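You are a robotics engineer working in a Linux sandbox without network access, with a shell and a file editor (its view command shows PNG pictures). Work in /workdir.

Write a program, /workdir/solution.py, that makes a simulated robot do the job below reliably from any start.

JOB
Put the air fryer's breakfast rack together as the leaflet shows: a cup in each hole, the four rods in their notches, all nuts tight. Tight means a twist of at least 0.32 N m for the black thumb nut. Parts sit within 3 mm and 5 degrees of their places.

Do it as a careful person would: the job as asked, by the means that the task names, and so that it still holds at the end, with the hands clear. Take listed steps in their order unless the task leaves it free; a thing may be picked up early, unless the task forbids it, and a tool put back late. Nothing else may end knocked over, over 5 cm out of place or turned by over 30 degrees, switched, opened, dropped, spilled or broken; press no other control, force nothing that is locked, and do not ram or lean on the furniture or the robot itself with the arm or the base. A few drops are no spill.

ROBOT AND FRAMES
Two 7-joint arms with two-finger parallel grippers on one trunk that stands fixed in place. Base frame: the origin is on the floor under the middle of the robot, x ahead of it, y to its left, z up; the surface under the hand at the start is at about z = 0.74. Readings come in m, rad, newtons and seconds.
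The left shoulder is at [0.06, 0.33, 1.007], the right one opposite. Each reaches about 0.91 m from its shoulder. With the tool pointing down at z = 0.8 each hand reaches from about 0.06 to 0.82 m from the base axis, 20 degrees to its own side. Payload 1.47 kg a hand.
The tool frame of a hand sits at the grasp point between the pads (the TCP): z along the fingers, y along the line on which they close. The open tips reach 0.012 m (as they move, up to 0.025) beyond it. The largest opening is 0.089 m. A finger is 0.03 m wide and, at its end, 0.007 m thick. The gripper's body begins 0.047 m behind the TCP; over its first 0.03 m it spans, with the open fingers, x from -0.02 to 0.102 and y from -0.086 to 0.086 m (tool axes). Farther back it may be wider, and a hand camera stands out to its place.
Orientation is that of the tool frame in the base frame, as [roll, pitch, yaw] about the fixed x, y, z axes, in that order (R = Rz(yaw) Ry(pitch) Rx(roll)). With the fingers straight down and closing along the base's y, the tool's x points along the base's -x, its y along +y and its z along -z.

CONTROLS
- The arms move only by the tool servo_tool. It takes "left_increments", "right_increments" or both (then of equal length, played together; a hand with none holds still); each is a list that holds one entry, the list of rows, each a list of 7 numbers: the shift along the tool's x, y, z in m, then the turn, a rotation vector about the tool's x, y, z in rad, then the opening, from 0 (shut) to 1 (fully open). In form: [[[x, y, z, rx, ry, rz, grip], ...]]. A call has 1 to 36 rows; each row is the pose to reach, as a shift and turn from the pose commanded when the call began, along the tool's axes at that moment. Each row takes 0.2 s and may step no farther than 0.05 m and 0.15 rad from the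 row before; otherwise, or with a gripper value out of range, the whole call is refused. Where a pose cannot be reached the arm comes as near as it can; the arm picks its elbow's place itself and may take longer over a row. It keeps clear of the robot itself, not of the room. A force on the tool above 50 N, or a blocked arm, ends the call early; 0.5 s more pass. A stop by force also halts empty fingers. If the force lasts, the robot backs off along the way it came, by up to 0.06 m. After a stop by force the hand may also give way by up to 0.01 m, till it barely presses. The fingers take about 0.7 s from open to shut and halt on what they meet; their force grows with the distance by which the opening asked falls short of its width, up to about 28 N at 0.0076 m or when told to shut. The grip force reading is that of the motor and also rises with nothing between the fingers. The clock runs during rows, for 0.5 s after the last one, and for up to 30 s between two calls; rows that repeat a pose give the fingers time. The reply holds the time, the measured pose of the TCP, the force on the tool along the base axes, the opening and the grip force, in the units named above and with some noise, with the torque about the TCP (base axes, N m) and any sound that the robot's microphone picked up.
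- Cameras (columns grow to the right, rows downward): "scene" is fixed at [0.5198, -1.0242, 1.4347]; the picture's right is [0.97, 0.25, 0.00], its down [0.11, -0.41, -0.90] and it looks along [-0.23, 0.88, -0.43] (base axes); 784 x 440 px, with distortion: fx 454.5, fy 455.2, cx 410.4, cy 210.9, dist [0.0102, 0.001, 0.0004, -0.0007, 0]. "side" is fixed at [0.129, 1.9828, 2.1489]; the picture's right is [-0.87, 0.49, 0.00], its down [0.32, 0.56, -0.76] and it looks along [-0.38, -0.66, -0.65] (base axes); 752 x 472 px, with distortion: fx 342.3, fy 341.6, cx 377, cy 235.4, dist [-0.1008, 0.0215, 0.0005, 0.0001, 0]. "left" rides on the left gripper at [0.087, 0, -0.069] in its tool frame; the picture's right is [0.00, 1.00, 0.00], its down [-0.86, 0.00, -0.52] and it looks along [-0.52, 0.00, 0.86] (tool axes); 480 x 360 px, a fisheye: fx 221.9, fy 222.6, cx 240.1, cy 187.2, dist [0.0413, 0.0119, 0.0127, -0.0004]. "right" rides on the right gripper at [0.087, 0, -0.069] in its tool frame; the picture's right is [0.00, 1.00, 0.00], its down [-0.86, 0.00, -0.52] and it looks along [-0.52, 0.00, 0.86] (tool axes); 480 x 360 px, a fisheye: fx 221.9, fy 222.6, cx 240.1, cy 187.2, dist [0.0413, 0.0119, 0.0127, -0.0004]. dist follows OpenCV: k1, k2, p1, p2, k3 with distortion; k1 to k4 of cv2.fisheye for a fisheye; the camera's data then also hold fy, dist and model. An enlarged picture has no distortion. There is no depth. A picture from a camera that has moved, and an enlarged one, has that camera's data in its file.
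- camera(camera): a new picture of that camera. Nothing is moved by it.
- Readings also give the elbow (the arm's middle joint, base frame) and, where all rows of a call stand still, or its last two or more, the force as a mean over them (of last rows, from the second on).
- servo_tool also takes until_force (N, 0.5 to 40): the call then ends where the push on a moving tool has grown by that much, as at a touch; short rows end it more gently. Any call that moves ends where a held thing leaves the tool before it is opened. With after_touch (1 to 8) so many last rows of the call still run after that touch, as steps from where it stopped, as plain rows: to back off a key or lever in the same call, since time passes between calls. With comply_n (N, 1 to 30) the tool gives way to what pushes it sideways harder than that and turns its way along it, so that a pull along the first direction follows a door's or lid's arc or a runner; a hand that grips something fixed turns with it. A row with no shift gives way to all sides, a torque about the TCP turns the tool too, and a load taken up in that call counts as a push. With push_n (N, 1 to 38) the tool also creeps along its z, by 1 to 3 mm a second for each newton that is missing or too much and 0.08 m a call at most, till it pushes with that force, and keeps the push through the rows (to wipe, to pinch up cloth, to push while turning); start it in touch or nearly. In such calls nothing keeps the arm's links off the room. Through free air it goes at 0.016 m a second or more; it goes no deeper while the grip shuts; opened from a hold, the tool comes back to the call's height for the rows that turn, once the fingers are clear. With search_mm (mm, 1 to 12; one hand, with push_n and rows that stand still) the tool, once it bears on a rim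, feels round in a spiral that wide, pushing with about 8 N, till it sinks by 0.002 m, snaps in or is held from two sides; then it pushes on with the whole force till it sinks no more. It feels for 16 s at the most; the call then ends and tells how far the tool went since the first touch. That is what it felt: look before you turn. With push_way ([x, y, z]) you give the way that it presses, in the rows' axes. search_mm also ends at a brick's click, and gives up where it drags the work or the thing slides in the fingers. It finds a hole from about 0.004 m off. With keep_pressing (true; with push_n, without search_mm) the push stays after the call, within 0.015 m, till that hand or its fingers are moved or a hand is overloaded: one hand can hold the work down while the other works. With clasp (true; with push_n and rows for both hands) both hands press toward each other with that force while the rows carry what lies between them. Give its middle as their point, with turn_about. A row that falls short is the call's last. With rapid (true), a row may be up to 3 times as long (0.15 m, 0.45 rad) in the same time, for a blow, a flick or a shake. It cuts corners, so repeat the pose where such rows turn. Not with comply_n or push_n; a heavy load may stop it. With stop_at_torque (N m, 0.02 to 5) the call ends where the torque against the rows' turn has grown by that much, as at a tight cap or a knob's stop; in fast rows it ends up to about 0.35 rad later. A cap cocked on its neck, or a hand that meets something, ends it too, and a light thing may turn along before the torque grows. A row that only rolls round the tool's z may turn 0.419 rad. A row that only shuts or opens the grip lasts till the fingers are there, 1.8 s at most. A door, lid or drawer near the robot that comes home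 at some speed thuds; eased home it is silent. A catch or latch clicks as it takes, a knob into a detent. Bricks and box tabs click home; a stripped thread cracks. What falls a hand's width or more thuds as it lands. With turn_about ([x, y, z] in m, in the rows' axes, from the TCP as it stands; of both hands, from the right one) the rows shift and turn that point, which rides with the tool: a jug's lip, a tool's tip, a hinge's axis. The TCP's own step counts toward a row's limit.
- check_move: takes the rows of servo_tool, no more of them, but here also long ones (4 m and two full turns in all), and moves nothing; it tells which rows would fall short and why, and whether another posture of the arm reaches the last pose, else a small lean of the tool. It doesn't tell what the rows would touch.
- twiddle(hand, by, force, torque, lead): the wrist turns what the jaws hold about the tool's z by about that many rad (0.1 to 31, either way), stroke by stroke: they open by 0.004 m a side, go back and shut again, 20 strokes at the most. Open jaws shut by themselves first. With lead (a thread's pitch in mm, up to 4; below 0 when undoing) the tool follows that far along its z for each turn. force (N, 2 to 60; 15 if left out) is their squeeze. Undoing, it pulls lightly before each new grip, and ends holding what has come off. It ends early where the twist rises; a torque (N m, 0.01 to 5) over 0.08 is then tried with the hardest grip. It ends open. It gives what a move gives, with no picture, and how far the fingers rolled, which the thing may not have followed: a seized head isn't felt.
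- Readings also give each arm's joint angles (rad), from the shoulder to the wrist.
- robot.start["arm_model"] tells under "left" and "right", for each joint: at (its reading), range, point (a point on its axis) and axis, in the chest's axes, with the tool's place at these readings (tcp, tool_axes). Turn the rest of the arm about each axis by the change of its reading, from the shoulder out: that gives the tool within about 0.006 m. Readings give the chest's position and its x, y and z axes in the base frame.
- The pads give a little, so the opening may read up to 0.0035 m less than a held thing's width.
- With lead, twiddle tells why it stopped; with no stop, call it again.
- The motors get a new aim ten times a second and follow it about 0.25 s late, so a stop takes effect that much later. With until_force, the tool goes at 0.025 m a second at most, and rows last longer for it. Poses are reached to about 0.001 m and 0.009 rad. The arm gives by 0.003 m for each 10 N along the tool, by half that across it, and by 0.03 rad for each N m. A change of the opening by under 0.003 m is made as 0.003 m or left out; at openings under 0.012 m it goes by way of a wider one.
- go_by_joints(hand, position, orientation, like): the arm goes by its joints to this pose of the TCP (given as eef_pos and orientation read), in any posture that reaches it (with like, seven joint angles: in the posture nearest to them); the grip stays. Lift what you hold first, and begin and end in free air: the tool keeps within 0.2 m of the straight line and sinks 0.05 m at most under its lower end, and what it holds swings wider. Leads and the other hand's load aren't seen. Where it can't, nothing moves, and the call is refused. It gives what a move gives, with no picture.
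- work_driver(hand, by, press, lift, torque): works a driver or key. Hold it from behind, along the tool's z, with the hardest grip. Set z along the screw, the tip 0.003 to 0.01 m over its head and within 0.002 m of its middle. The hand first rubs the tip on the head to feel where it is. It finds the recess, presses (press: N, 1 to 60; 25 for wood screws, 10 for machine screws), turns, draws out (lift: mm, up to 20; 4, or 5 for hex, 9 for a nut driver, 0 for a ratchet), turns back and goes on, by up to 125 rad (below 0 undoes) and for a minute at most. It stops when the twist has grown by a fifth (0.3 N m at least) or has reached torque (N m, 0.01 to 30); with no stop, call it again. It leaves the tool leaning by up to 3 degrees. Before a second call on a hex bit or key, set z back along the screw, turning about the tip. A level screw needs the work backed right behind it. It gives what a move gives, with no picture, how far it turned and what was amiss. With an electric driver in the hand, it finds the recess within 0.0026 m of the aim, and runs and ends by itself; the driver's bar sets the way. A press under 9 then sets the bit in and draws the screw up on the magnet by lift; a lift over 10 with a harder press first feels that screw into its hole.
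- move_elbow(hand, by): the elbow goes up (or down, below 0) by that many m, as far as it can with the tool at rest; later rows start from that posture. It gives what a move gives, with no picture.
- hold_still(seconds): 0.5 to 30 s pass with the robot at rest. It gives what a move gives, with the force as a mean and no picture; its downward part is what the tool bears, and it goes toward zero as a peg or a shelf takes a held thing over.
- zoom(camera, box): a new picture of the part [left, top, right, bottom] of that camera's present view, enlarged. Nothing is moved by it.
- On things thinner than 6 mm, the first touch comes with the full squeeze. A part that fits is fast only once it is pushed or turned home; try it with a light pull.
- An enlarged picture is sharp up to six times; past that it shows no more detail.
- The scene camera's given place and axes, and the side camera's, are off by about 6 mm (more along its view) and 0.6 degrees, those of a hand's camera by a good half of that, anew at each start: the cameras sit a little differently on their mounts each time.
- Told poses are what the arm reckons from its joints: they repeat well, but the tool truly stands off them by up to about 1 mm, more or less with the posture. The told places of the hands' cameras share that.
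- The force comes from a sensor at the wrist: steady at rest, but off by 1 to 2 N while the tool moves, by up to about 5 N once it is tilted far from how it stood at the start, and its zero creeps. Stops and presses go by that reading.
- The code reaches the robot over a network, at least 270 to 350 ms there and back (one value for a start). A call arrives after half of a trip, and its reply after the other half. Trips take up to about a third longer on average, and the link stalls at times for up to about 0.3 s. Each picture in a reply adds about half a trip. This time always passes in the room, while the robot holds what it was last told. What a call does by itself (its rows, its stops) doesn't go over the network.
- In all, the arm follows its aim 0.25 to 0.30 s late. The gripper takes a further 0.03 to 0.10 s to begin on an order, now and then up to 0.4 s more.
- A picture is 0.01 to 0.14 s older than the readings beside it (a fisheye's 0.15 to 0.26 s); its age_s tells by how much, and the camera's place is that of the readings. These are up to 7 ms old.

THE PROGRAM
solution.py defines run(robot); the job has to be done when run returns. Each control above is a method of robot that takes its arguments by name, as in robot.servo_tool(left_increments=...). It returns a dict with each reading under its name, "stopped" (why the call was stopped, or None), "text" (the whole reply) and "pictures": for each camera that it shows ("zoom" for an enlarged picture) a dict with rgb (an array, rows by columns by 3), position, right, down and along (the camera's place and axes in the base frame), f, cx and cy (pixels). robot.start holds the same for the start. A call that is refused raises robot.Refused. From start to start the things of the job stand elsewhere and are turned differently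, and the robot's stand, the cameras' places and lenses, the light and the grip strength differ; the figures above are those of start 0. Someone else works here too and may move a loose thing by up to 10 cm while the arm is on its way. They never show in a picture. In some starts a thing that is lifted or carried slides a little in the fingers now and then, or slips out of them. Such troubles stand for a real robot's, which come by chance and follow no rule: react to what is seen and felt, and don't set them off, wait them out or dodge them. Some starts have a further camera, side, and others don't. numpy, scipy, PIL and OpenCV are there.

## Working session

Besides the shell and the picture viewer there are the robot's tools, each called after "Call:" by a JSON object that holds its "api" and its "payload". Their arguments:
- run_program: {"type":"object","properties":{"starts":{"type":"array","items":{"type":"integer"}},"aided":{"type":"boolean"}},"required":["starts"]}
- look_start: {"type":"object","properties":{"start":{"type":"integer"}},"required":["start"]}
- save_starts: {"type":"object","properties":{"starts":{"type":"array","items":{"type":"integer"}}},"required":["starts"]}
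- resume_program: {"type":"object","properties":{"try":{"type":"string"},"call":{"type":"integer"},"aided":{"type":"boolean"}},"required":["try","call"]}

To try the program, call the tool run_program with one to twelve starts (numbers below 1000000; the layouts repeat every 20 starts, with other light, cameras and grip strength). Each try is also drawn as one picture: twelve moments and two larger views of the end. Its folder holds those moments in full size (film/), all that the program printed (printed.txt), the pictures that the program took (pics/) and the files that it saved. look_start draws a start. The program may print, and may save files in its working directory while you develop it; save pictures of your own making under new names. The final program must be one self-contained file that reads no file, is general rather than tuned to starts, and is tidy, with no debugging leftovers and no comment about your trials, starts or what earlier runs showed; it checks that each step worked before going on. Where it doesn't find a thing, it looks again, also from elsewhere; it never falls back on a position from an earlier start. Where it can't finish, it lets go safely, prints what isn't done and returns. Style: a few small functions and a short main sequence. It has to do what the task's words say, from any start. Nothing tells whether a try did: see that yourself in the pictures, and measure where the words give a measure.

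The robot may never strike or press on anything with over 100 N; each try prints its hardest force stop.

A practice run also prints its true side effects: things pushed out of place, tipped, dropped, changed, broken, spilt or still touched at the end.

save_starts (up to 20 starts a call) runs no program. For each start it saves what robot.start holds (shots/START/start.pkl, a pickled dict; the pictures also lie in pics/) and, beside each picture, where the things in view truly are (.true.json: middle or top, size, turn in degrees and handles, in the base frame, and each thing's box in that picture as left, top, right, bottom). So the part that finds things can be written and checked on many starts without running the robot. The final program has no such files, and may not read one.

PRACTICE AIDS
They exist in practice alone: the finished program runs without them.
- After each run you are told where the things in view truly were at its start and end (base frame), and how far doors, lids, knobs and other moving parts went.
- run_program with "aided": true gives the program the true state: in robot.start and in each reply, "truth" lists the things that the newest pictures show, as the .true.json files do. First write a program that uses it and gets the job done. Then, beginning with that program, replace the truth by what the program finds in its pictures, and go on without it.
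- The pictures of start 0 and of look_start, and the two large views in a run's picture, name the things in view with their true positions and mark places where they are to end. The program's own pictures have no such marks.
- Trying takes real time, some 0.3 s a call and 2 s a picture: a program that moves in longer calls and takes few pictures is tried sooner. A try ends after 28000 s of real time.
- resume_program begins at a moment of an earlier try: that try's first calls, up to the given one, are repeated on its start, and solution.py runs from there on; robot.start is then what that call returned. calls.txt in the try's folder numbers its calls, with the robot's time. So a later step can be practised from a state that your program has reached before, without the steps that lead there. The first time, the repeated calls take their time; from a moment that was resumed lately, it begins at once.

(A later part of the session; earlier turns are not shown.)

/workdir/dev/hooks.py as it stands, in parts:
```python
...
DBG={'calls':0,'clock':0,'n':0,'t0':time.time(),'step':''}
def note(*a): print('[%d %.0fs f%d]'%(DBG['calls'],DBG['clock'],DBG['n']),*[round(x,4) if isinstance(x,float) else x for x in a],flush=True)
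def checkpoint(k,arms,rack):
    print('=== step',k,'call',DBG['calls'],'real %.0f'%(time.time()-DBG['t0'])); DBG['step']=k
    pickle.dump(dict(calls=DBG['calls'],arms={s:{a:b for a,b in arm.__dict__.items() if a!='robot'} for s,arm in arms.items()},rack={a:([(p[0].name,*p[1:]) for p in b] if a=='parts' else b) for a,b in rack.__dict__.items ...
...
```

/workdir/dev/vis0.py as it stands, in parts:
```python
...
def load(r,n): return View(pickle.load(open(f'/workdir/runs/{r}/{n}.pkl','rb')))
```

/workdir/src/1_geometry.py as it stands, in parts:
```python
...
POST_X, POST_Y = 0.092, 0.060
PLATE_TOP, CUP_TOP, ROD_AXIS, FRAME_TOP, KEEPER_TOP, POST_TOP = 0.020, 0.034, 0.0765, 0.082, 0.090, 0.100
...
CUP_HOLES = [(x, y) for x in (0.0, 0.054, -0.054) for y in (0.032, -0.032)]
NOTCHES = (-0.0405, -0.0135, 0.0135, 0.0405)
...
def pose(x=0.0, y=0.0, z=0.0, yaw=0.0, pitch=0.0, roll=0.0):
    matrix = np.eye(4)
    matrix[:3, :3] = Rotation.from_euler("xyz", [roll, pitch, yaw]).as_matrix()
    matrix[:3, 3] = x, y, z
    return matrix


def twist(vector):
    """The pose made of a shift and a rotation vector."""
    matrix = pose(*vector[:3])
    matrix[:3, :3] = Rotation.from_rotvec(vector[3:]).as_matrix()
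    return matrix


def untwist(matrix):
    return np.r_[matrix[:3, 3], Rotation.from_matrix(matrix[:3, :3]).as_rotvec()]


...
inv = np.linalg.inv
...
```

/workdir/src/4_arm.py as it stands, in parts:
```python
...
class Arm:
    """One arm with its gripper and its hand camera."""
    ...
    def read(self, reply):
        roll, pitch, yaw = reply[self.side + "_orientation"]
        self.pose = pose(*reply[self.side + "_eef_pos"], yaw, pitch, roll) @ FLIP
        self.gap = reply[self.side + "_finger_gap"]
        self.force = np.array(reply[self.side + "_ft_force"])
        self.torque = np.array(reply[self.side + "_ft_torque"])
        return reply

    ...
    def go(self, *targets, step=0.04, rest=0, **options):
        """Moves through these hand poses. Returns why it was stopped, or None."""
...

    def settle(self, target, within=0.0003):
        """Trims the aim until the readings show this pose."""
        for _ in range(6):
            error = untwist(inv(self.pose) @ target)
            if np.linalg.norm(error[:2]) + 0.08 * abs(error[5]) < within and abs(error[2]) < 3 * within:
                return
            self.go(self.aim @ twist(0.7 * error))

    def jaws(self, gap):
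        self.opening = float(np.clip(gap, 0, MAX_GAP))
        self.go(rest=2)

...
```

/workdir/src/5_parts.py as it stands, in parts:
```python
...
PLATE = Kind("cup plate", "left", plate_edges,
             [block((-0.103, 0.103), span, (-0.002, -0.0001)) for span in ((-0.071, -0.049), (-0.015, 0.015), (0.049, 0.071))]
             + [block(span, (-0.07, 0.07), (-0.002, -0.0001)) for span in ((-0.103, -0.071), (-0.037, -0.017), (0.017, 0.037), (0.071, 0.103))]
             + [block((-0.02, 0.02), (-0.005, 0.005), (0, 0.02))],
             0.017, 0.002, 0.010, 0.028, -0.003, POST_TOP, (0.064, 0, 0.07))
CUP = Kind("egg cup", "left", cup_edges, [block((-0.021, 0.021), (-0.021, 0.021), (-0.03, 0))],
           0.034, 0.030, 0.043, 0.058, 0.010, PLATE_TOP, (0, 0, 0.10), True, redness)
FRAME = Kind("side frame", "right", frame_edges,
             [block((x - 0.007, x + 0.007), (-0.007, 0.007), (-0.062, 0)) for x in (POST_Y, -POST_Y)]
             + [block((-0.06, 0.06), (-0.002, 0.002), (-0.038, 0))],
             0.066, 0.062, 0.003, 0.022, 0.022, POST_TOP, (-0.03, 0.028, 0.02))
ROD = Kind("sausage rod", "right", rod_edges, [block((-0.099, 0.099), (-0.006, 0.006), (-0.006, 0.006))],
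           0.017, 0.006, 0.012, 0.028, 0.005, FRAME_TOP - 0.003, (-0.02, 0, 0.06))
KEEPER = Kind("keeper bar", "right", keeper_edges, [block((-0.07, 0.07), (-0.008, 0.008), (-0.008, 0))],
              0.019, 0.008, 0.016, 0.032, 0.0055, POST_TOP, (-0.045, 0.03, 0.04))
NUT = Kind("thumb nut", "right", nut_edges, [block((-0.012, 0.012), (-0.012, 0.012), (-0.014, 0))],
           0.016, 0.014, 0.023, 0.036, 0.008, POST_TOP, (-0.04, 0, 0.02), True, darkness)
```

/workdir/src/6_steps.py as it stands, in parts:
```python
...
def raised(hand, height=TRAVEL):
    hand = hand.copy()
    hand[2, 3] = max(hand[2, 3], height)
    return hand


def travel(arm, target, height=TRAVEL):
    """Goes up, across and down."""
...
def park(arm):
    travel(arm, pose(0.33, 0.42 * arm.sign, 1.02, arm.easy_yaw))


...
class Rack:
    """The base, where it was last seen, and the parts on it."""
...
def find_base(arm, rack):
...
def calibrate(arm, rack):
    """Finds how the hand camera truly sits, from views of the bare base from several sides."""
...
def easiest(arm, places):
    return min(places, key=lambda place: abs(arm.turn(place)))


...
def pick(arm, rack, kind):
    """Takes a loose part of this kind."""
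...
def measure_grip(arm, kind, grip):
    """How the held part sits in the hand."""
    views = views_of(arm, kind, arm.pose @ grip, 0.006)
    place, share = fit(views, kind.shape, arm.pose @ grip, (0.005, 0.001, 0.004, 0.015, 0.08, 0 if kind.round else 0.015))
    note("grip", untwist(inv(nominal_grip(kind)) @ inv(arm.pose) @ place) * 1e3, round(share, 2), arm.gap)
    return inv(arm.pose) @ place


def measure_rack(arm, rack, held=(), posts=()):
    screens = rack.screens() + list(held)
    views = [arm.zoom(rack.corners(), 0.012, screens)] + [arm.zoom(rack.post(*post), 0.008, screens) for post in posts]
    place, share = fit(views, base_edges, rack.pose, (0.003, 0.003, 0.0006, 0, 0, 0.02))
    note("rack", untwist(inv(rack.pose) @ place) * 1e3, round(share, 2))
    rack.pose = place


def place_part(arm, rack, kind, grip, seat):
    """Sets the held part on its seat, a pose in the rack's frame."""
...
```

```bash
cd /workdir; cat src/5_parts.py src/6_steps.py; cat dev/hooks.py dev/build.sh dev/lib.py
```

```text
# ---------------------------------------------------------------- parts

def redness(image):
    return cv2.blur(((image[..., 0] > 1.6 * image[..., 1] + 4) * 1.0).astype(np.float32), (21, 21))


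def darkness(image):
    grey = cv2.blur(image.max(axis=2), (9, 9))
    return np.clip(2.5 * (1 - grey / (cv2.dilate(grey, np.ones((31, 31))) + 1)), 0, 1) * (1 - redness(image))


@dataclass
class Kind:
    name: str
    side: str        # the hand that handles it
    shape: Callable
    blocks: list     # the boxes with which it hides other things
    level: float     # the height of its origin where it lies ready
    below: float     # from its origin down to its bottom
    width: float     # between the fingers
    room: float      # the jaws' opening round it before it is gripped
    depth: float     # how far the fingertips go below its origin
    entry: float     # the height on the rack at which its bottom meets what takes it
    peek: tuple      # from there to where the camera sees its place past it
    round: bool = False
    paint: Callable = None


PLATE = Kind("cup plate", "left", plate_edges,
             [block((-0.103, 0.103), span, (-0.002, -0.0001)) for span in ((-0.071, -0.049), (-0.015, 0.015), (0.049, 0.071))]
             + [block(span, (-0.07, 0.07), (-0.002, -0.0001)) for span in ((-0.103, -0.071), (-0.037, -0.017), (0.017, 0.037), (0.071, 0.103))]
             + [block((-0.02, 0.02), (-0.005, 0.005), (0, 0.02))],
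             0.017, 0.002, 0.010, 0.028, -0.003, POST_TOP, (0.064, 0, 0.07))
CUP = Kind("egg cup", "left", cup_edges, [block((-0.021, 0.021), (-0.021, 0.021), (-0.03, 0))],
           0.034, 0.030, 0.043, 0.058, 0.010, PLATE_TOP, (0, 0, 0.10), True, redness)
FRAME = Kind("side frame", "right", frame_edges,
             [block((x - 0.007, x + 0.007), (-0.007, 0.007), (-0.062, 0)) for x in (POST_Y, -POST_Y)]
             + [block((-0.06, 0.06), (-0.002, 0.002), (-0.038, 0))],
             0.066, 0.062, 0.003, 0.022, 0.022, POST_TOP, (-0.03, 0.028, 0.02))
ROD = Kind("sausage rod", "right", rod_edges, [block((-0.099, 0.099), (-0.006, 0.006), (-0.006, 0.006))],
           0.017, 0.006, 0.012, 0.028, 0.005, FRAME_TOP - 0.003, (-0.02, 0, 0.06))
KEEPER = Kind("keeper bar", "right", keeper_edges, [block((-0.07, 0.07), (-0.008, 0.008), (-0.008, 0))],
              0.019, 0.008, 0.016, 0.032, 0.0055, POST_TOP, (-0.045, 0.03, 0.04))
NUT = Kind("thumb nut", "right", nut_edges, [block((-0.012, 0.012), (-0.012, 0.012), (-0.014, 0))],
           0.016, 0.014, 0.023, 0.036, 0.008, POST_TOP, (-0.04, 0, 0.02), True, darkness)

# ---------------------------------------------------------------- finding things

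TRAVEL = TABLE + 0.21  # a hand at this height carries any part clear of everything on the table
YAWS = np.radians(np.arange(0, 180, 2))


def raised(hand, height=TRAVEL):
    hand = hand.copy()
    hand[2, 3] = max(hand[2, 3], height)
    return hand


def travel(arm, target, height=TRAVEL):
    """Goes up, across and down."""
    waypoints = [raised(arm.aim, height), raised(target, height), target]
    waypoints = [hand for before, hand in zip([arm.aim] + waypoints, waypoints) if not np.allclose(before, hand)]
    stopped = arm.go(*waypoints, rest=1)
    if stopped:
        raise Trouble(stopped)


def park(arm):
    travel(arm, pose(0.33, 0.42 * arm.sign, 1.02, arm.easy_yaw))


def survey(arm, middle, height=0.97, yaw=None):
    """A wide view of the table round a point."""
    travel(arm, pose(*middle, height, arm.easy_yaw if yaw is None else yaw) @ pose(-0.01))
    return arm.look()


class Rack:
    """The base, where it was last seen, and the parts on it."""

    def __init__(self):
        self.pose, self.parts = None, []

    def screens(self):
        return [(self.pose @ place, kind.blocks) for kind, place in self.parts]

    def corners(self):
        return apply(self.pose, [(1.16 * x, 1.23 * y, 0.012) for x, y in POSTS] + [(x, y, POST_TOP) for x, y in POSTS])

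    def post(self, x, y):
        return apply(self.pose, [(x, y, POST_TOP), (x, y, 0.085 if len(self.parts) > 7 else 0.02)])


def find_base(arm, rack):
    for middle in ((0.48, 0.08), (0.55, 0.15), (0.42, 0.0)):
        view = survey(arm, middle, 1.02)
        fits = [fit([view], rim_edges, place, (0.006, 0.006, 0.015, 0, 0, 0.04), 2)
                for _, place in scan(view, rim_edges, 0.0123, middle, 0.22, YAWS)[:3] for place in [place @ pose(z=-0.0123)]]
        place, share = max(fits, key=lambda found: found[1], default=(None, 0))
        if share > 0.7:
            rack.pose = pose(*place[:2, 3], TABLE, heading(place))
            return
    raise Trouble("the rack's base is not to be seen")


def calibrate(arm, rack):
    """Finds how the hand camera truly sits, from views of the bare base from several sides."""
    views = []
    for turn, aside in ((0, 0.06), (0, -0.06), (1.9, 0), (-1.9, 0)):
        travel(arm, pose(*rack.pose[:2, 3], TRAVEL, arm.easy_yaw + turn) @ pose(-0.005, aside))
        views.append(arm.zoom(rack.corners(), 0.02))
    marks = np.array([(x, y, z) for x, y in POSTS for z in (0.01, POST_TOP)])

    def gaps(unknown):
        base = apply(rack.pose @ pose(*unknown[6:8], 0, unknown[8]), marks)
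        return np.ravel([apply(view.camera @ twist(unknown[:6]) @ inv(view.camera) @ place, marks) - base
                         for view, (place, _) in zip(views, fits)])

    for rough in (True, False):
        guesses = [fit([view], rim_edges, rack.pose, (0.016, 0.016, 0.016, 0.01, 0.01, 0.04))[0] if rough else rack.pose
                   for view in views]
        fits = [fit([view], base_edges, guess, (0.003, 0.003, 0.004, 0.02, 0.02, 0.01) if rough else
                    (0.001, 0.001, 0.001, 0.006, 0.006, 0.004)) for view, guess in zip(views, guesses)]
        answer = least_squares(gaps, np.zeros(9), loss="soft_l1", f_scale=0.0003)
        rack.pose = rack.pose @ pose(*answer.x[6:8], 0, answer.x[8])
        arm.mount = arm.mount @ twist(answer.x[:6])
        for view in views:
            view.camera = view.camera @ twist(answer.x[:6])
    note("calibrated", arm.side, untwist(inv(arm.told_mount) @ arm.mount) * 1e3, "rms", np.std(answer.fun) * 1e3, [f[1] for f in fits])
    if min(share for _, share in fits) < 0.55 or np.std(answer.fun) > 0.0006:
        raise Trouble("the views of the base don't agree")


def candidates(arm, rack, kind, middle):
    """The likely places of loose parts of a kind, the best first."""
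    view = survey(arm, middle)
    found = []
    for score, place in scan(view, kind.shape, kind.level, middle, 0.24, [0] if kind.round else YAWS, kind.paint)[:8]:
        if (abs(apply(inv(rack.pose), place[:3, 3])[:2]) > (0.11, 0.08)).any():
            place, share = fit([view], kind.shape, place, (0.004, 0.003, 0.004, 0, 0, 0 if kind.round else 0.03), 2)
            found.append((score * share, place, score, share))
    found.sort(key=lambda hit: -hit[0])
    note(kind.name, "candidates", [(np.round(p[:2, 3], 3).tolist(), round(float(a), 2), round(float(b), 2)) for _, p, a, b in found[:5]])
    return [place for score, place, *_ in found if score > 0.5 * found[0][0]]


def extent(kind, place):
    corners = np.array(kind.blocks).reshape(-1, 3)
    low, high = corners.min(axis=0), corners.max(axis=0)
    return apply(place, [(x, y, z) for x in (low[0], high[0]) for y in (low[1], high[1]) for z in (low[2], high[2])])


def views_of(arm, kind, place, margin, screens=()):
    """Enlarged views of a part: one of each half where it is long."""
    corners = extent(kind, place)
    if kind.round:
        return [arm.zoom(corners, margin, screens)]
    middles = (corners[:4] + corners[4:]) / 2
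    return [arm.zoom(np.vstack([half, middles]), margin, screens) for half in (corners[:4], corners[4:])]


def inspect(arm, kind, place):
    """Measures a loose part from close by."""
    travel(arm, place @ pose(-0.02, 0, 0.035 + max(0.065, 0.11 - kind.level)), TABLE + 0.15)
    views = views_of(arm, kind, place, 0.008)
    place, share = fit(views, kind.shape, place, (0.004, 0.004, 0.005, 0, 0, 0 if kind.round else 0.03))
    note(kind.name, "seen at", place[:3, 3] * 1e3, np.degrees(heading(place)).round(1), round(share, 2))
    return place if share > 0.5 else None


# ---------------------------------------------------------------- picking and placing

def easiest(arm, places):
    return min(places, key=lambda place: abs(arm.turn(place)))


def facing(arm, kind, place, others):
    """The part's pose, turned within its symmetry to suit the wrist and to keep the fingers off others."""
    if not kind.round:
        return easiest(arm, [place, place @ pose(yaw=np.pi)])

    def cost(option):
        near = [abs(apply(inv(option), other[:3, 3])[:2]) for other in others if apart(other, place) > 0.01]
        room = [np.linalg.norm(np.maximum(spot - (0.015, kind.room / 2 + 0.013), 0)) - kind.width / 2 for spot in near]
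        return abs(arm.turn(option)) * 0.002 - min(room + [0.008])

    return min((pose(*place[:3, 3], arm.easy_yaw + turn) for turn in np.arange(-1.6, 1.7, 0.2)), key=cost)


def nominal_grip(kind):
    return pose(z=kind.depth - tip_reach(kind.width))


def holds(arm, kind):
    return abs(arm.gap - kind.width + 0.001) < 0.004 and arm.gap > 0.0005


def pick(arm, rack, kind):
    """Takes a loose part of this kind."""
    middle = (0.45, 0.38) if kind.side == "left" else (0.48, -0.2)
    places = candidates(arm, rack, kind, middle)
    arm.opening = kind.room + 0.02
    for place in places:
        place = inspect(arm, kind, facing(arm, kind, place, places))
        if place is None:
            continue
        hand = place @ inv(nominal_grip(kind))
        arm.opening = kind.room
        arm.go(hand @ pose(z=0.06), hand @ pose(z=kind.depth + 0.008 + 0.02 * (kind is PLATE)), step=0.03)
        arm.settle(hand @ pose(z=kind.depth + 0.008 + 0.02 * (kind is PLATE)), 0.0005)
        if arm.go(arm.aim @ pose(z=hand[2, 3] - arm.pose[2, 3]), until_force=5, step=0.005):
            raise Trouble(f"the fingers met something on the way to the {kind.name}")
        arm.jaws(kind.width - 0.009)
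        note("gripped", arm.gap, arm.force, untwist(inv(hand) @ arm.pose) * 1e3)
        if not holds(arm, kind):
            raise Trouble(f"the fingers missed the {kind.name}")
        grip = inv(arm.pose) @ place
        if arm.go(arm.aim @ pose(z=0.015), step=0.005):
            raise Trouble(f"the {kind.name} didn't come up")
        return grip
    raise Trouble(f"no loose {kind.name} is to be seen")


def measure_grip(arm, kind, grip):
    """How the held part sits in the hand."""
    views = views_of(arm, kind, arm.pose @ grip, 0.006)
    place, share = fit(views, kind.shape, arm.pose @ grip, (0.005, 0.001, 0.004, 0.015, 0.08, 0 if kind.round else 0.015))
    note("grip", untwist(inv(nominal_grip(kind)) @ inv(arm.pose) @ place) * 1e3, round(share, 2), arm.gap)
    return inv(arm.pose) @ place


def measure_rack(arm, rack, held=(), posts=()):
    screens = rack.screens() + list(held)
    views = [arm.zoom(rack.corners(), 0.012, screens)] + [arm.zoom(rack.post(*post), 0.008, screens) for post in posts]
    place, share = fit(views, base_edges, rack.pose, (0.003, 0.003, 0.0006, 0, 0, 0.02))
    note("rack", untwist(inv(rack.pose) @ place) * 1e3, round(share, 2))
    rack.pose = place


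def place_part(arm, rack, kind, grip, seat):
    """Sets the held part on its seat, a pose in the rack's frame."""
    seat = easiest(arm, [rack.pose @ seat, rack.pose @ seat @ pose(yaw=np.pi)]) if not kind.round else rack.pose @ seat
    seat = inv(rack.pose) @ seat
    rise = kind.entry + kind.below - seat[2, 3]
    travel(arm, rack.pose @ seat @ pose(z=rise) @ pose(*kind.peek) @ inv(grip), TABLE + POST_TOP + 0.012 + kind.below - grip[2, 3])
    grip = measure_grip(arm, kind, grip)
    posts = [post for post in POSTS if np.hypot(*(post - seat[:2, 3])) < 0.065 or kind is PLATE]
    held = [(arm.pose @ grip, kind.blocks)]
    measure_rack(arm, rack, held, posts)
    target = rack.pose @ seat
    if kind is CUP:
        plate = rack.pose @ rack.parts[0][1]
        screens = rack.screens()[1:] + held
        seen, share = fit([arm.zoom(extent(PLATE, plate), 0.005, screens)], plate_edges, plate, (0.0015, 0.0015, 0.0005, 0, 0, 0.015))
        note("plate", untwist(inv(plate) @ seen) * 1e3, round(share, 2))
        target = seen @ inv(plate) @ target
    over = target @ pose(z=rise + 0.003) @ inv(grip)
    arm.go(raised(over, arm.aim[2, 3]), over @ pose(z=0.005), over, step=0.02)
    arm.settle(over)
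    note("over", untwist(inv(over) @ arm.pose) * 1e3, arm.force)
    stopped = arm.go(pose(z=-rise - 0.003 - 0.003) @ arm.aim, until_force=5, step=0.004)
    short = untwist(inv(target) @ arm.pose @ grip)
    note("down", short * 1e3, arm.force, arm.torque, stopped and stopped[:70])
    if short[2] > 0.0025:
        raise Trouble(f"the {kind.name} didn't go home")
    arm.jaws(kind.width + 0.005)
    arm.go(arm.aim @ pose(z=0.04), step=0.015)
    rack.parts.append((kind, seat))


def run(robot):
    arms = {side: Arm(robot, side) for side in ("left", "right")}
    left, right, rack = arms["left"], arms["right"], Rack()
    park(left)
    find_base(right, rack)
    calibrate(right, rack)
    park(right)
    calibrate(left, rack)
    steps = [(PLATE, pose(z=PLATE_TOP))]
    for x, y in CUP_HOLES:
        steps.append((CUP, pose(x, y, CUP_TOP, np.pi * (x > 0) if x else np.pi / 2)))
    steps += [(FRAME, pose(x, 0, FRAME_TOP, np.pi / 2)) for x in (POST_X, -POST_X)]
    steps += [(ROD, pose(0, y, ROD_AXIS)) for y in NOTCHES]
    steps += [(KEEPER, pose(x, 0, KEEPER_TOP, np.pi / 2)) for x in (POST_X, -POST_X)]
    for number, (kind, seat) in enumerate(steps):
        arm = arms[kind.side]
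        if kind is CUP:
            seat = inv(rack.pose) @ easiest(arm, [rack.pose @ seat, rack.pose @ seat @ pose(yaw=np.pi)])
        if number == 7:
            park(left)
        checkpoint(number, arms, rack)
        place_part(arm, rack, kind, pick(arm, rack, kind), seat)
    checkpoint(15, arms, rack)
    arm = right
    measure_rack(arm, rack)
    grip = pick(arm, rack, NUT)
    travel(arm, pose(0.45, -0.1, 0.96, 0))
    measure_grip(arm, NUT, grip)
import pickle,time,os
np.set_printoptions(precision=2,suppress=True,linewidth=200)
DBG={'calls':0,'clock':0,'n':0,'t0':time.time(),'step':''}
def note(*a): print('[%d %.0fs f%d]'%(DBG['calls'],DBG['clock'],DBG['n']),*[round(x,4) if isinstance(x,float) else x for x in a],flush=True)
def checkpoint(k,arms,rack):
    print('=== step',k,'call',DBG['calls'],'real %.0f'%(time.time()-DBG['t0'])); DBG['step']=k
    pickle.dump(dict(calls=DBG['calls'],arms={s:{a:b for a,b in arm.__dict__.items() if a!='robot'} for s,arm in arms.items()},rack={a:([(p[0].name,*p[1:]) for p in b] if a=='parts' else b) for a,b in rack.__dict__.items()}),open(f'ck{k}.pkl','wb'))
class Proxy:
    def __init__(s,r): s._r=r; s.start=r.start; s.Refused=r.Refused
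    def __getattr__(s,n):
        f=getattr(s._r,n)
        def g(**k):
            DBG['calls']+=1
            r=f(**k); DBG['clock']=r.get('clock',DBG['clock']); DBG['last']=r
            if r.get('stopped') and 'as much as was asked' not in r['stopped']: note('STOP',n,r['stopped'][:300])
            ex=[l for l in r['text'].split('\n') if n not in('zoom','camera') and not l.startswith(('left','right','chest','clock','stopped in row'))]
            if ex: note('TEXT',n,ex)
            return r
        return g
_fit=fit
def fit(views,shape,guess,slack,tries=4):
    p,q=_fit(views,shape,guess,slack,tries); DBG['n']+=1
    os.makedirs('fits',exist_ok=True)
    if 'model' not in views[0].picture:
        ims=[]
        for v in views:
            im=np.ascontiguousarray((255*(v.picture['rgb']/255.)**.6).astype('uint8'))
            pts,at,n,sh=v.edges(shape,p)
            if len(at):
                off,s=v.match(at,n,sh,3); near=.8+.00015*v.scale(p,pts)
                for a,o,w in zip(at,off,s): cv2.circle(im,(int(a[0]*8),int(a[1]*8)),7,(0,255,0) if w>0 and abs(o)<near else (255,60,255),-1,cv2.LINE_AA,3)
            cv2.putText(im,'f%d %s %.2f'%(DBG['n'],getattr(shape,'__name__','')[:-6],q),(3,14),0,.5,(255,255,0),1); ims.append(im)
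        for k,im in enumerate(ims): cv2.imwrite('fits/%03d_%d.jpg'%(DBG['n'],k),im[...,::-1])
    for v in views:
        if not hasattr(v,'key'):
            DBG['v']=DBG.get('v',0)+1; v.key=DBG['v']
            pickle.dump({**v.picture,'rgb':cv2.imencode('.webp',v.picture['rgb'],[cv2.IMWRITE_WEBP_QUALITY,97])[1]},open('fits/v%d.pkl'%v.key,'wb'))
    pickle.dump(dict(views=[(v.key,v.camera,v.screens) for v in views],shape=getattr(shape,'__name__',''),guess=guess,slack=slack,pose=p,share=q,step=DBG['step']),open('fits/%03d.pkl'%DBG['n'],'wb'))
    return p,q
_run=run
def run(robot):
    try: _run(Proxy(robot))
    except Trouble as e: note('TROUBLE',e)
    print('real %.0f'%(time.time()-DBG['t0']))
#!/bin/bash
# dev build: sources + hooks (+ extra file)
cd /workdir; (for f in src/[1-9]_*.py; do cat $f; echo; done; [ -n "$1" ] && cat $1; cat dev/hooks.py) > solution.py; python3 -c "import ast;ast.parse(open('solution.py').read())"
import pickle,glob,sys,time,json
for f in sorted(glob.glob('/workdir/src/[1-3]_*.py')): exec(open(f).read())
np.set_printoptions(precision=2,suppress=True,linewidth=170)
def overlay(view,items,gamma=.6):
    im=np.ascontiguousarray((255*(view.picture['rgb']/255.)**gamma).astype('uint8'))
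    for shape,place in items:
        pts,at,n,sh=view.edges(shape,place)
        if not len(at): continue
        off,s=view.match(at,n,sh,3)
        for q,o,w in zip(at,off,s): cv2.circle(im,(int(q[0]*8),int(q[1]*8)),7,(0,255,0) if w>0 and abs(o)<1.3 else (255,60,255),-1,cv2.LINE_AA,3)
    return im
def sheet(ims,name,cols=4):
    w=max(i.shape[1] for i in ims); h=max(i.shape[0] for i in ims)
    W=np.zeros((h*((len(ims)+cols-1)//cols),w*cols,3),'uint8')
    for k,i in enumerate(ims): W[k//cols*h:k//cols*h+i.shape[0],k%cols*w:k%cols*w+i.shape[1]]=i
    cv2.imwrite(name,W[...,::-1])
def truth(s):
    th={}
    for f in glob.glob(f'/workdir/shots/{s}/pics/*.true.json'):
        for t in json.load(open(f))['things']: th[(t['name'],tuple(t['centre']))]=t
    return list(th.values())
```

```bash
cd /workdir; cat runs/007_start0/printed.txt | cut -c1-260; ls runs/007_start0 runs/007_start0/fits | head -80; head -c 1500 runs/007_start0/calls.txt
```

```text
[12 29s f15] calibrated right [-0.92 -1.21 -0.59  3.59  2.11 -5.63] rms 0.2078 [np.float64(0.7836538461538461), np.float64(0.7860576923076923), np.float64(0.7572115384615384), np.float64(0.7644230769230769)]
[22 54s f27] calibrated left [-1.71  1.07 11.    3.16  7.84  5.45] rms 0.1701 [np.float64(0.8509615384615384), np.float64(0.8389423076923077), np.float64(0.7884615384615384), np.float64(0.8365384615384616)]
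=== step 0 call 22 real 25
[24 61s f35] cup plate candidates [([0.552, 0.416], 0.6, 0.92), ([0.552, 0.362], 0.32, 0.54), ([0.552, 0.47], 0.33, 0.48), ([0.389, 0.391], 0.3, 0.31), ([0.391, 0.422], 0.3, 0.26)]
[27 67s f36] cup plate seen at [551.51 415.64 757.7 ] -90.0 0.77
[36 81s f36] gripped 0.012 [ 0.2 -0.2 -0.1] [ 0.24 -0.11  0.06  0.59  0.    0.11]
[40 87s f37] grip [ 1.44  1.11 -0.1   1.04 -1.35 -0.47] 0.93 0.012
[45 87s f38] rack [ 0.08  0.03 -0.    0.    0.    0.37] 0.92
[52 102s f38] over [-0.57  0.1  -0.54  2.62  0.66  7.01] [ 0.3  0.  -1.6]
[54 109s f38] down [ 1.07  0.1   0.56  0.45 -1.34  5.01] [-2.7  1.   2.5] [-0.09 -0.16 -0.09] stopped in row 2 (left hand): the force on the tool changed by as much
=== step 1 call 56 real 56
[58 115s f45] egg cup candidates [([0.434, 0.522], 0.75, 0.86), ([0.352, 0.417], 0.76, 0.82), ([0.351, 0.34], 0.77, 0.77), ([0.426, 0.417], 0.78, 0.75), ([0.426, 0.34], 0.79, 0.69)]
[60 119s f46] egg cup seen at [434.84 519.66 775.18] -25.0 0.67
[64 126s f46] gripped 0.0364 [-0.6 -0.3  2.7] [0.54 0.41 0.63 0.4  4.   1.33]
[64 126s f46] TROUBLE the fingers missed the egg cup
real 63
runs/007_start0:
calls.txt
ck0.pkl
ck1.pkl
film
film.png
fits
pics
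printed.txt
solution.py

runs/007_start0/fits:
001.pkl
002.pkl
003.pkl
004.pkl
004_0.jpg
005.pkl
005_0.jpg
006.pkl
006_0.jpg
007.pkl
007_0.jpg
008.pkl
008_0.jpg
009.pkl
009_0.jpg
010.pkl
010_0.jpg
011.pkl
011_0.jpg
012.pkl
012_0.jpg
013.pkl
013_0.jpg
014.pkl
014_0.jpg
015.pkl
015_0.jpg
016.pkl
016_0.jpg
017.pkl
017_0.jpg
018.pkl
018_0.jpg
019.pkl
019_0.jpg
020.pkl
020_0.jpg
021.pkl
021_0.jpg
022.pkl
022_0.jpg
023.pkl
023_0.jpg
024.pkl
024_0.jpg
025.pkl
025_0.jpg
026.pkl
026_0.jpg
027.pkl
027_0.jpg
028.pkl
029.pkl
030.pkl
031.pkl
032.pkl
033.pkl
034.pkl
035.pkl
036.pkl
036_0.jpg
036_1.jpg
037.pkl
037_0.jpg
037_1.jpg
038.pkl
038_0.jpg
038_1.jpg
1 5.0 s servo_tool
2 9.7 s servo_tool
3 10.1 s camera
4 13.1 s servo_tool
5 13.4 s zoom
6 15.5 s servo_tool
7 16.0 s zoom
8 20.1 s servo_tool
9 20.5 s zoom
10 25.9 s servo_tool
11 28.6 s servo_tool
12 28.9 s zoom
13 35.7 s servo_tool
14 38.6 s servo_tool
15 39.0 s zoom
16 41.1 s servo_tool
17 41.5 s zoom
18 45.6 s servo_tool
19 45.9 s zoom
20 51.3 s servo_tool
21 53.8 s servo_tool
22 54.2 s zoom
23 60.9 s servo_tool
24 61.3 s camera
25 67.2 s servo_tool
26 67.6 s zoom
27 68.3 s zoom
28 70.5 s servo_tool
29 71.7 s servo_tool
30 72.8 s servo_tool
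31 74.0 s servo_tool
32 75.1 s servo_tool
33 76.4 s servo_tool
34 77.5 s servo_tool
35 79.4 s servo_tool
36 81.2 s servo_tool
37 82.9 s servo_tool
38 86.8 s servo_tool
39 87.2 s zoom
40 87.8 s zoom
41 88.6 s zoom
42 89.2 s zoom
43 89.8 s zoom
44 90.5 s zoom
45 91.0 s zoom
46 94.9 s servo_tool
47 96.1 s servo_tool
48 97.2 s servo_tool
49 98.3 s servo_tool
50 99.6 s servo_tool
51 100.8 s servo_tool
52 101.9 s servo_tool
53 107.0 s servo_tool
54 108.6 s servo_tool
55 110.0 s servo_tool
56 111.6 s servo_tool
57 115.0 s servo_tool
58 115.4 s camera
59 118.6 s servo_tool
60 119.0 s zoom
61 121.5 s servo_tool
62 122.7 s servo_tool
63 124.4 s servo_tool
64 126.5 s servo_tool
```

View /workdir/start0/pics/000_scene.png

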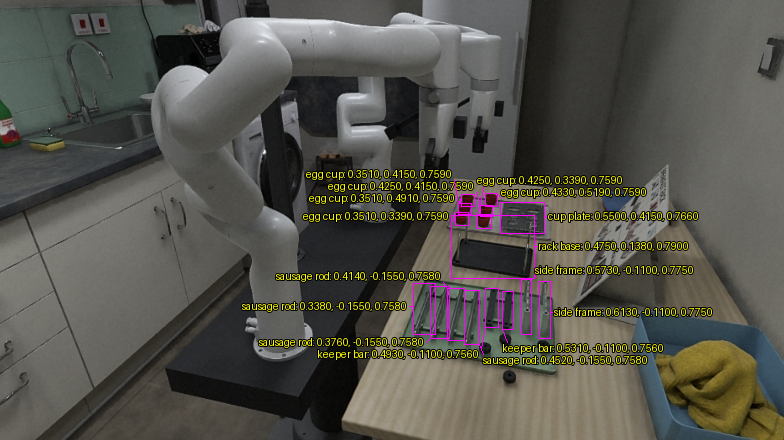

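```bash
cd /workdir; cat > dev/x_settle.py <<'EOF'
def run(robot):
    arm=Arm(robot,'left')
    T=pose(0.48,0.14,0.90,-0.4)
    arm.go(T,rest=1)
    def show(tag):
        r=DBG['last']
        print(tag,'aim',untwist(inv(T)@arm.aim)*1e3,'got',untwist(inv(T)@arm.pose)*1e3, 'q',np.round(np.array(r['left_joint angles'])*1e3).astype(int))
    show('arrive')
    for k in range(2):
        arm.go(rest=1); show('rest')
    for k in range(1,8):
        arm.go(T@pose(yaw=0.003*k)); show('yaw+')
    for k in range(6,-6,-1):
        arm.go(T@pose(yaw=0.003*k)); show('yaw-')
    arm.go(T); show('back')
    for k in range(1,6):
        arm.go(T@pose(0.0004*k)); show('x+')
    for k in range(4,-5,-1):
        arm.go(T@pose(0.0004*k)); show('x-')
    for rep in range(3):
        arm.go(T@pose(*np.random.uniform(-.03,.03,3),np.random.uniform(-.3,.3)),T,rest=1); show('arrive')
        d=np.array([.002,.002,.002,.012,.012,.02])
        arm.go(*[T@twist(d*a*(-1)**k) for k,a in enumerate(np.linspace(1,0,12))],rest=1); show('dither')
    for rep in range(3):
        arm.go(T@pose(*np.random.uniform(-.03,.03,3),np.random.uniform(-.3,.3)),T,rest=1); show('arrive')
        for k in range(6):
            arm.go(arm.aim@twist(1.0*untwist(inv(arm.pose)@T))); show(' trim')
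EOF
dev/build.sh dev/x_settle.py
```

```text
(no output)
```

Call:
{"api": "run_program", "payload": {"starts": [0]}}

```text
start 0: the program ran to its end; ended at 91 s after 64 calls; force stops 0; side effects: none; picture: runs/008_start0/film.png
truly, at the start (base frame, m): rack base middle [0.475, 0.138, 0.79], turned 177.0 degrees; cup plate middle [0.55, 0.415, 0.766], turned -90.0 degrees; egg cup middle [0.433, 0.519, 0.759], turned -143.0 degrees; egg cup middle [0.425, 0.415, 0.759], turned -90.0 degrees; egg cup middle [0.425, 0.339, 0.759], turned -90.0 degrees; egg cup middle [0.351, 0.491, 0.759], turned -90.0 degrees; egg cup middle [0.351, 0.415, 0.759], turned -90.0 degrees; egg cup middle [0.351, 0.339, 0.759], turned -90.0 degrees; side frame middle [0.613, -0.11, 0.775], turned -90.0 degrees; keeper bar middle [0.531, -0.11, 0.756], turned -90.0 degrees; side frame middle [0.573, -0.11, 0.775], turned -90.0 degrees; keeper bar middle [0.493, -0.11, 0.756], turned -90.0 degrees; sausage rod middle [0.452, -0.155, 0.758], turned 0.0 degrees; sausage rod middle [0.414, -0.155, 0.758], turned 0.0 degrees; sausage rod middle [0.376, -0.155, 0.758], turned 0.0 degrees; sausage rod middle [0.338, -0.155, 0.758], turned 0.0 degrees
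truly, at the end (base frame, m): rack base middle [0.475, 0.138, 0.79], turned 177.0 degrees; cup plate middle [0.55, 0.415, 0.766], turned -90.0 degrees; egg cup middle [0.433, 0.519, 0.759], turned -143.0 degrees; egg cup middle [0.425, 0.415, 0.759], turned -90.0 degrees; egg cup middle [0.425, 0.339, 0.759], turned -90.0 degrees; egg cup middle [0.351, 0.491, 0.759], turned -90.0 degrees; egg cup middle [0.351, 0.415, 0.759], turned -90.0 degrees; egg cup middle [0.351, 0.339, 0.759], turned -90.0 degrees; side frame middle [0.613, -0.11, 0.775], turned -90.0 degrees; keeper bar middle [0.531, -0.11, 0.756], turned -90.0 degrees; side frame middle [0.573, -0.11, 0.775], turned -90.0 degrees; keeper bar middle [0.493, -0.11, 0.756], turned -90.0 degrees; sausage rod middle [0.452, -0.155, 0.758], turned 0.0 degrees; sausage rod middle [0.414, -0.155, 0.758], turned 0.0 degrees; sausage rod middle [0.376, -0.155, 0.758], turned 0.0 degrees; sausage rod middle [0.338, -0.155, 0.758], turned 0.0 degrees
0.7  -0.59  2.    0.  ] q [ 812   59 -393 2182   30  908    2]
 trim aim [ 0.13 -0.82  0.3   1.19 -4.   -0.  ] got [ 0.21 -1.    0.7  -0.59  0.   -0.  ] q [ 813   56 -389 2182   28  909    7]
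 trim aim [-0.08  0.18 -0.4   1.78 -4.    0.  ] got [-0.58  0.08 -0.7  -0.59  2.    0.  ] q [ 812   56 -391 2185   28  908    3]
 trim aim [ 0.5   0.1   0.3   2.37 -6.   -0.  ] got [ 0.12  0.49  0.6   4.59 -5.    0.01] q [ 813   52 -391 2189   19  901   10]
 trim aim [ 0.38 -0.38 -0.3  -2.22 -1.   -0.02] got [ 0.42  0.29 -0.7  -0.41  1.    0.  ] q [ 810   59 -391 2182   30  908    3]
 trim aim [-0.05 -0.67  0.4  -1.81 -2.   -0.02] got [-0.4  -0.6   0.6  -0.41  1.    0.  ] q [ 812   54 -389 2183   26  909    5]
arrive aim [ 0.  0.  0.  0.  0. -0.] got [ 0.54  0.01  0.2  -0.41  3.    2.  ] q [ 796   58 -374 2178   26  913    7]
 trim aim [-0.54 -0.01 -0.2   0.41 -3.   -2.  ] got [ 0.26 -0.11  0.3  -0.41  3.    0.  ] q [ 796   58 -374 2180   26  913    7]
 trim aim [-0.8   0.1  -0.5   0.81 -6.   -2.  ] got [-0.77  0.54 -0.8  -1.59 -9.   -0.01] q [ 794   47 -375 2197   23  892    7]
 trim aim [-0.02 -0.45  0.29  2.42  3.   -1.99] got [ 0.21 -0.24  0.1   0.59  3.   -0.  ] q [ 794   58 -374 2180   26  911    7]
 trim aim [-0.23 -0.21  0.19  1.82 -0.   -1.99] got [ 0.08 -0.18  0.1   0.59  3.   -0.  ] q [ 794   58 -374 2180   26  913    7]
 trim aim [-0.31 -0.03  0.09  1.23 -3.   -1.99] got [ 0.08 -0.18  0.1   0.59  3.   -0.  ] q [ 794   58 -374 2180   26  913    7]
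 trim aim [-0.39  0.16 -0.01  0.63 -6.   -1.99] got [-0.79  0.32  0.3  -1.59 -9.   -0.01] q [ 794   45 -374 2196   23  895    7]
arrive aim [ 0.  0.  0.  0.  0. -0.] got [ 0.04 -0.09 -0.2  -1.59 -0.    1.  ] q [ 784   56 -365 2183   28  908    3]
 trim aim [-0.04  0.09  0.2   1.59  0.   -1.  ] got [-0.13  0.05 -0.1  -1.59 -0.    1.  ] q [ 784   56 -365 2183   28  908    3]
 trim aim [ 0.09  0.04  0.3   3.19  0.   -2.  ] got [-0.13  0.05 -0.2  -1.59 -0.    1.  ] q [ 784   56 -365 2183   28  908    3]
 trim aim [ 0.22 -0.02  0.5   4.78  0.   -3.  ] got [ 0.18  0.08  1.1  -1.59 -0.    1.  ] q [ 784   54 -365 2182   26  909    5]
 trim aim [ 0.04 -0.09 -0.6   6.37  0.   -4.  ] got [-0.05 -0.13 -0.4  10.59 -0.04 -8.  ] q [ 787   54 -361 2185   12  904   10]
 trim aim [ 0.09  0.05 -0.2  -4.22  0.04  4.  ] got [-0.06  0.41 -0.2  -1.59  0.   -0.  ] q [ 784   56 -363 2183   28  908    3]
 trim aim [ 0.16 -0.36 -0.   -2.63  0.04  4.  ] got [ 0.01  0.22 -0.2  -1.59  0.   -0.  ] q [ 784   56 -363 2183   28  908    3]
real 28
```

```bash
cd /workdir; head -44 runs/008_start0/printed.txt | cut -c1-200
```

```text
arrive aim [ 0.  0.  0. -0.  0.  0.] got [-0.29  0.42  0.3  -0.59  2.   -2.  ] q [ 866   58 -447 2182   31  911   -2]
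rest aim [ 0.  0.  0. -0.  0.  0.] got [-0.51  0.44  0.3  -0.59  2.   -3.  ] q [ 866   58 -447 2182   31  911   -2]
rest aim [ 0.  0.  0. -0.  0.  0.] got [-0.51  0.44  0.3  -0.59  2.   -3.  ] q [ 866   58 -447 2182   31  911   -2]
yaw+ aim [ 0.  0.  0. -0.  0.  3.] got [-0.51  0.44  0.3  -0.59  2.   -3.  ] q [ 866   58 -447 2182   31  911   -2]
yaw+ aim [ 0.  0.  0. -0.  0.  6.] got [-0.51  0.44  0.3  -0.6   2.    7.  ] q [ 866   58 -447 2182   31  911    7]
yaw+ aim [ 0.  0.  0. -0.  0.  9.] got [-0.51  0.44  0.3  -0.6   2.    6.  ] q [ 866   58 -447 2182   31  911    7]
yaw+ aim [ 0.  0.  0. -0.  0. 12.] got [-0.51  0.44  0.3  -0.6   2.    6.  ] q [ 866   58 -447 2182   31  911    7]
yaw+ aim [ 0.  0.  0. -0.  0. 15.] got [-0.51  0.44  0.3  -0.42  2.   14.  ] q [ 866   58 -447 2182   31  911   16]
yaw+ aim [ 0.  0.  0. -0.  0. 18.] got [-0.51  0.44  0.3  -0.42  2.   14.  ] q [ 866   58 -447 2182   31  911   16]
yaw+ aim [ 0.  0.  0. -0.  0. 21.] got [-0.51  0.44  0.3  -0.42  2.   14.  ] q [ 866   58 -447 2182   31  911   16]
yaw- aim [ 0.  0.  0. -0.  0. 18.] got [-0.51  0.44  0.3  -0.42  2.   14.  ] q [ 866   58 -447 2182   31  911   16]
yaw- aim [ 0.  0.  0. -0.  0. 15.] got [-0.51  0.44  0.3  -0.42  2.   14.  ] q [ 866   58 -447 2182   31  911   16]
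yaw- aim [ 0.  0.  0. -0.  0. 12.] got [-0.51  0.44  0.3  -0.42  2.   14.  ] q [ 866   58 -447 2182   31  911   16]
yaw- aim [ 0.  0.  0. -0.  0.  9.] got [-0.51  0.44  0.3   0.4   2.    6.  ] q [ 866   58 -445 2182   31  911    7]
yaw- aim [ 0.  0.  0. -0.  0.  6.] got [-0.51  0.44  0.3   0.4   2.    6.  ] q [ 866   58 -445 2182   31  911    7]
yaw- aim [ 0.  0.  0. -0.  0.  3.] got [-0.51  0.44  0.3   0.4   2.    6.  ] q [ 866   58 -445 2182   31  911    7]
yaw- aim [ 0.  0.  0.  0. -0. -0.] got [-0.51  0.44  0.3   0.59  1.   -3.  ] q [ 864   58 -445 2182   31  911   -2]
yaw- aim [ 0.  0.  0.  0. -0. -3.] got [-0.51  0.44  0.3   0.59  1.   -3.  ] q [ 864   58 -445 2182   31  911   -2]
yaw- aim [ 0.  0.  0.  0. -0. -6.] got [-0.51  0.44  0.3   0.59  1.   -3.  ] q [ 864   58 -445 2182   31  911   -2]
yaw- aim [ 0.  0.  0.  0. -0. -9.] got [ -0.51   0.44   0.3   -0.58   2.   -12.  ] q [ 864   58 -445 2182   30  911  -10]
yaw- aim [  0.   0.   0.   0.  -0. -12.] got [ -0.51   0.44   0.3   -0.58   2.   -12.  ] q [ 864   58 -445 2182   30  911  -10]
yaw- aim [  0.   0.   0.   0.  -0. -15.] got [ -0.51   0.44   0.3   -0.58   2.   -12.  ] q [ 864   58 -445 2182   30  911  -10]
back aim [0. 0. 0. 0. 0. 0.] got [-0.51  0.44  0.3  -0.59  2.   -3.  ] q [ 864   58 -445 2182   30  911   -2]
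x+ aim [0.4 0.  0.  0.  0.  0. ] got [-0.51  0.44  0.3  -0.59  2.   -3.  ] q [ 864   58 -445 2182   30  911   -2]
x+ aim [ 0.8  0.   0.  -0.   0.   0. ] got [ 1.22  0.19  0.2  -0.59  2.   -3.  ] q [ 864   63 -443 2176   33  911   -3]
x+ aim [ 1.2  0.   0.  -0.   0.   0. ] got [ 1.09  0.24  0.3  -0.59  2.   -3.  ] q [ 864   63 -445 2176   33  911   -3]
x+ aim [ 1.6  0.   0.  -0.   0.   0. ] got [ 1.09  0.24  0.3  -0.59  2.   -3.  ] q [ 864   63 -445 2176   33  911   -3]
x+ aim [ 2.  0.  0. -0.  0.  0.] got [ 1.41  0.27  0.3  -0.59  2.   -3.  ] q [ 864   63 -445 2175   33  911   -3]
x- aim [1.6 0.  0.  0.  0.  0. ] got [ 1.81  0.33  0.1  -0.59  2.   -3.  ] q [ 862   65 -445 2173   35  911   -5]
x- aim [ 1.2  0.   0.  -0.   0.   0. ] got [ 1.15 -0.16  0.4  -0.59  2.   -3.  ] q [ 864   63 -443 2176   33  911   -2]
x- aim [ 0.8  0.   0.  -0.   0.   0. ] got [ 1.21 -0.03  0.4  -0.59  2.   -3.  ] q [ 864   63 -443 2176   33  911   -2]
x- aim [ 0.4  0.   0.  -0.   0.   0. ] got [ 0.36  0.69  0.   -0.59  2.   -3.  ] q [ 862   59 -445 2180   31  911   -3]
x- aim [ 0.  0.  0. -0.  0.  0.] got [-0.25 -0.43  0.2  -0.59  2.   -3.  ] q [ 864   58 -443 2182   30  909    0]
x- aim [-0.4  0.   0.  -0.   0.   0. ] got [-0.2  -0.3   0.2  -0.59  2.   -3.  ] q [ 864   58 -443 2182   30  911    0]
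x- aim [-0.8  0.   0.  -0.   0.   0. ] got [-0.77  0.54  0.1  -0.59  2.   -2.  ] q [ 862   56 -443 2185   30  909    0]
x- aim [-1.2  0.   0.  -0.   0.   0. ] got [-0.75  0.23  0.1  -0.59  2.   -3.  ] q [ 862   56 -443 2185   30  909    0]
x- aim [-1.6  0.   0.  -0.   0.   0. ] got [-1.91 -0.37  0.1  -0.59  2.   -3.  ] q [ 864   52 -442 2187   28  909    2]
arrive aim [0. 0. 0. 0. 0. 0.] got [-0.24 -0.21  0.    0.59  0.    1.  ] q [ 850   56 -429 2185   30  908    3]
dither aim [ 0.  0.  0. -0. -0. -0.] got [-0.13  0.05  0.5  -1.59 -0.    1.  ] q [ 845   54 -426 2185   30  908    2]
arrive aim [ 0.  0.  0.  0.  0. -0.] got [ 0.    0.    0.5  -1.59  0.   -1.  ] q [ 831   56 -410 2183   30  908    2]
dither aim [ 0.  0.  0. -0. -0. -0.] got [-0.45  0.03 -0.2   0.6   2.   -4.  ] q [ 827   56 -407 2185   28  908    2]
arrive aim [0. 0. 0. 0. 0. 0.] got [ 0.03  0.45  0.3  -1.59  2.    0.  ] q [ 820   56 -401 2182   30  909    0]
dither aim [ 0.  0.  0. -0. -0. -0.] got [-0.15 -0.17 -0.2  -1.59  2.   -1.  ] q [ 817   56 -396 2183   30  908    0]
arrive aim [0. 0. 0. 0. 0. 0.] got [-0.58  0.08  0.4  -0.59  2.    0.  ] q [ 812   54 -391 2183   26  909    5]
```

```bash
cd /workdir; python3 - <<'EOF'
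import re
p='src/4_arm.py'; s=open(p).read()
a=s.index('    def settle'); b=s.index('    def jaws')
s=s[:a]+'''    def arrive(self, target, within=0.0005):
        """Comes down to a pose with a last step that is too large for the servo to round off."""
        for _ in range(3):
            self.go(target @ pose(z=0.005, yaw=0.03), target, rest=1, step=0.02)
            error = untwist(inv(self.pose) @ target)
            if np.linalg.norm(error[:2]) + 0.06 * abs(error[5]) < within:
                return

'''+s[b:]
s=s.replace('''        self.force = np''','''        self.squeeze = reply[self.side + "_gripper_force"]
        self.force = np''')
open(p,'w').write(s)
p='src/5_parts.py'; s=open(p).read()
s=s.replace('0.017, 0.002, 0.010, 0.028','0.017, 0.002, 0.012, 0.030').replace('0.034, 0.030, 0.043, 0.058, 0.010','0.034, 0.030, 0.042, 0.058, 0.009')
s=s.replace('0.017, 0.006, 0.012, 0.028, 0.005','0.017, 0.006, 0.012, 0.026, 0.004')
s=s.replace('''    paint: Callable = None
''','''    paint: Callable = None
    pinch: float = 0.009  # how far the jaws are told to close past its width
''').replace('True, redness)','True, redness, 0.005)')
open(p,'w').write(s)
p='src/6_steps.py'; s=open(p).read()
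s=s.replace('''        arm.go(hand @ pose(z=0.06), hand @ pose(z=kind.depth + 0.008 + 0.02 * (kind is PLATE)), step=0.03)
        arm.settle(hand @ pose(z=kind.depth + 0.008 + 0.02 * (kind is PLATE)), 0.0005)
        if arm.go(arm.aim @ pose(z=hand[2, 3] - arm.pose[2, 3]), until_force=5, step=0.005):''','''        arm.go(hand @ pose(z=0.06), step=0.03)
        arm.arrive(hand @ pose(z=kind.depth + 0.008 + 0.02 * (kind is PLATE)), 0.001)
        if arm.go(hand, until_force=5, step=0.005):''')
s=s.replace('arm.jaws(kind.width - 0.009)','arm.jaws(kind.width - kind.pinch)').replace('note("gripped", arm.gap,','note("gripped", arm.gap, arm.squeeze,')
s=s.replace('''    arm.go(raised(over, arm.aim[2, 3]), over @ pose(z=0.005), over, step=0.02)
    arm.settle(over)
''','''    arm.go(raised(over, arm.aim[2, 3]), step=0.02)
    arm.arrive(over)
''')
s=s.replace('abs(arm.gap - kind.width + 0.001) < 0.004 and arm.gap > 0.0005','abs(arm.gap - kind.width + 0.001) < 0.004 and arm.gap > max(kind.width - kind.pinch, 0) + 0.0005')
a=s.index('def run(robot):')
s=s[:a]+'''STEPS = [(PLATE, pose(z=PLATE_TOP))]
STEPS += [(CUP, pose(x, y, CUP_TOP, np.pi * (x > 0) if x else np.pi / 2)) for x, y in CUP_HOLES]
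STEPS += [(FRAME, pose(x, 0, FRAME_TOP, np.pi / 2)) for x in (POST_X, -POST_X)]
STEPS += [(ROD, pose(0, y, ROD_AXIS)) for y in NOTCHES]
STEPS += [(KEEPER, pose(x, 0, KEEPER_TOP, np.pi / 2)) for x in (POST_X, -POST_X)]


def assemble(arms, rack, first=0):
    left, right = arms["left"], arms["right"]
    for number, (kind, seat) in list(enumerate(STEPS))[first:]:
        checkpoint(number, arms, rack)
        arm = arms[kind.side]
        if kind is CUP:
            if not seat[0, 3]:
                seat = inv(rack.pose) @ easiest(arm, [rack.pose @ seat, rack.pose @ seat @ pose(yaw=np.pi)])
            turn = arm.turn(rack.pose @ seat)
            seat = seat @ pose(yaw=np.clip(turn, -2.9, 2.9) - turn)
        if number == 7:
            park(left)
        place_part(arm, rack, kind, pick(arm, rack, kind), seat)
    checkpoint(15, arms, rack)
    arm = right
    measure_rack(arm, rack)
    grip = pick(arm, rack, NUT)
    travel(arm, pose(0.45, -0.1, 0.96, 0))
    measure_grip(arm, NUT, grip)


def run(robot):
    arms = {side: Arm(robot, side) for side in ("left", "right")}
    left, right, rack = arms["left"], arms["right"], Rack()
    park(left)
    find_base(right, rack)
    calibrate(right, rack)
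    park(right)
    calibrate(left, rack)
    assemble(arms, rack)
'''
open(p,'w').write(s)
p='dev/hooks.py'; s=open(p).read()
s=s.replace('_fit=fit','''def restore(robot,run,k):
    import glob
    d=pickle.load(open(glob.glob(f'/workdir/runs/{run:03d}_*/ck{k}.pkl')[0],'rb')); DBG['calls']=d['calls']
    arms={}
    for s,a in d['arms'].items():
        arms[s]=Arm.__new__(Arm); arms[s].__dict__.update(a); arms[s].robot=robot
    rack=Rack(); K={k.name:k for k in (PLATE,CUP,FRAME,ROD,KEEPER,NUT)}
    rack.__dict__.update({a:([(K[p[0]],*p[1:]) for p in b] if a=='parts' else b) for a,b in d['rack'].items()})
    return arms,rack
_fit=fit''')
open(p,'w').write(s)
EOF
dev/build.sh
```

```text
(no output)
```

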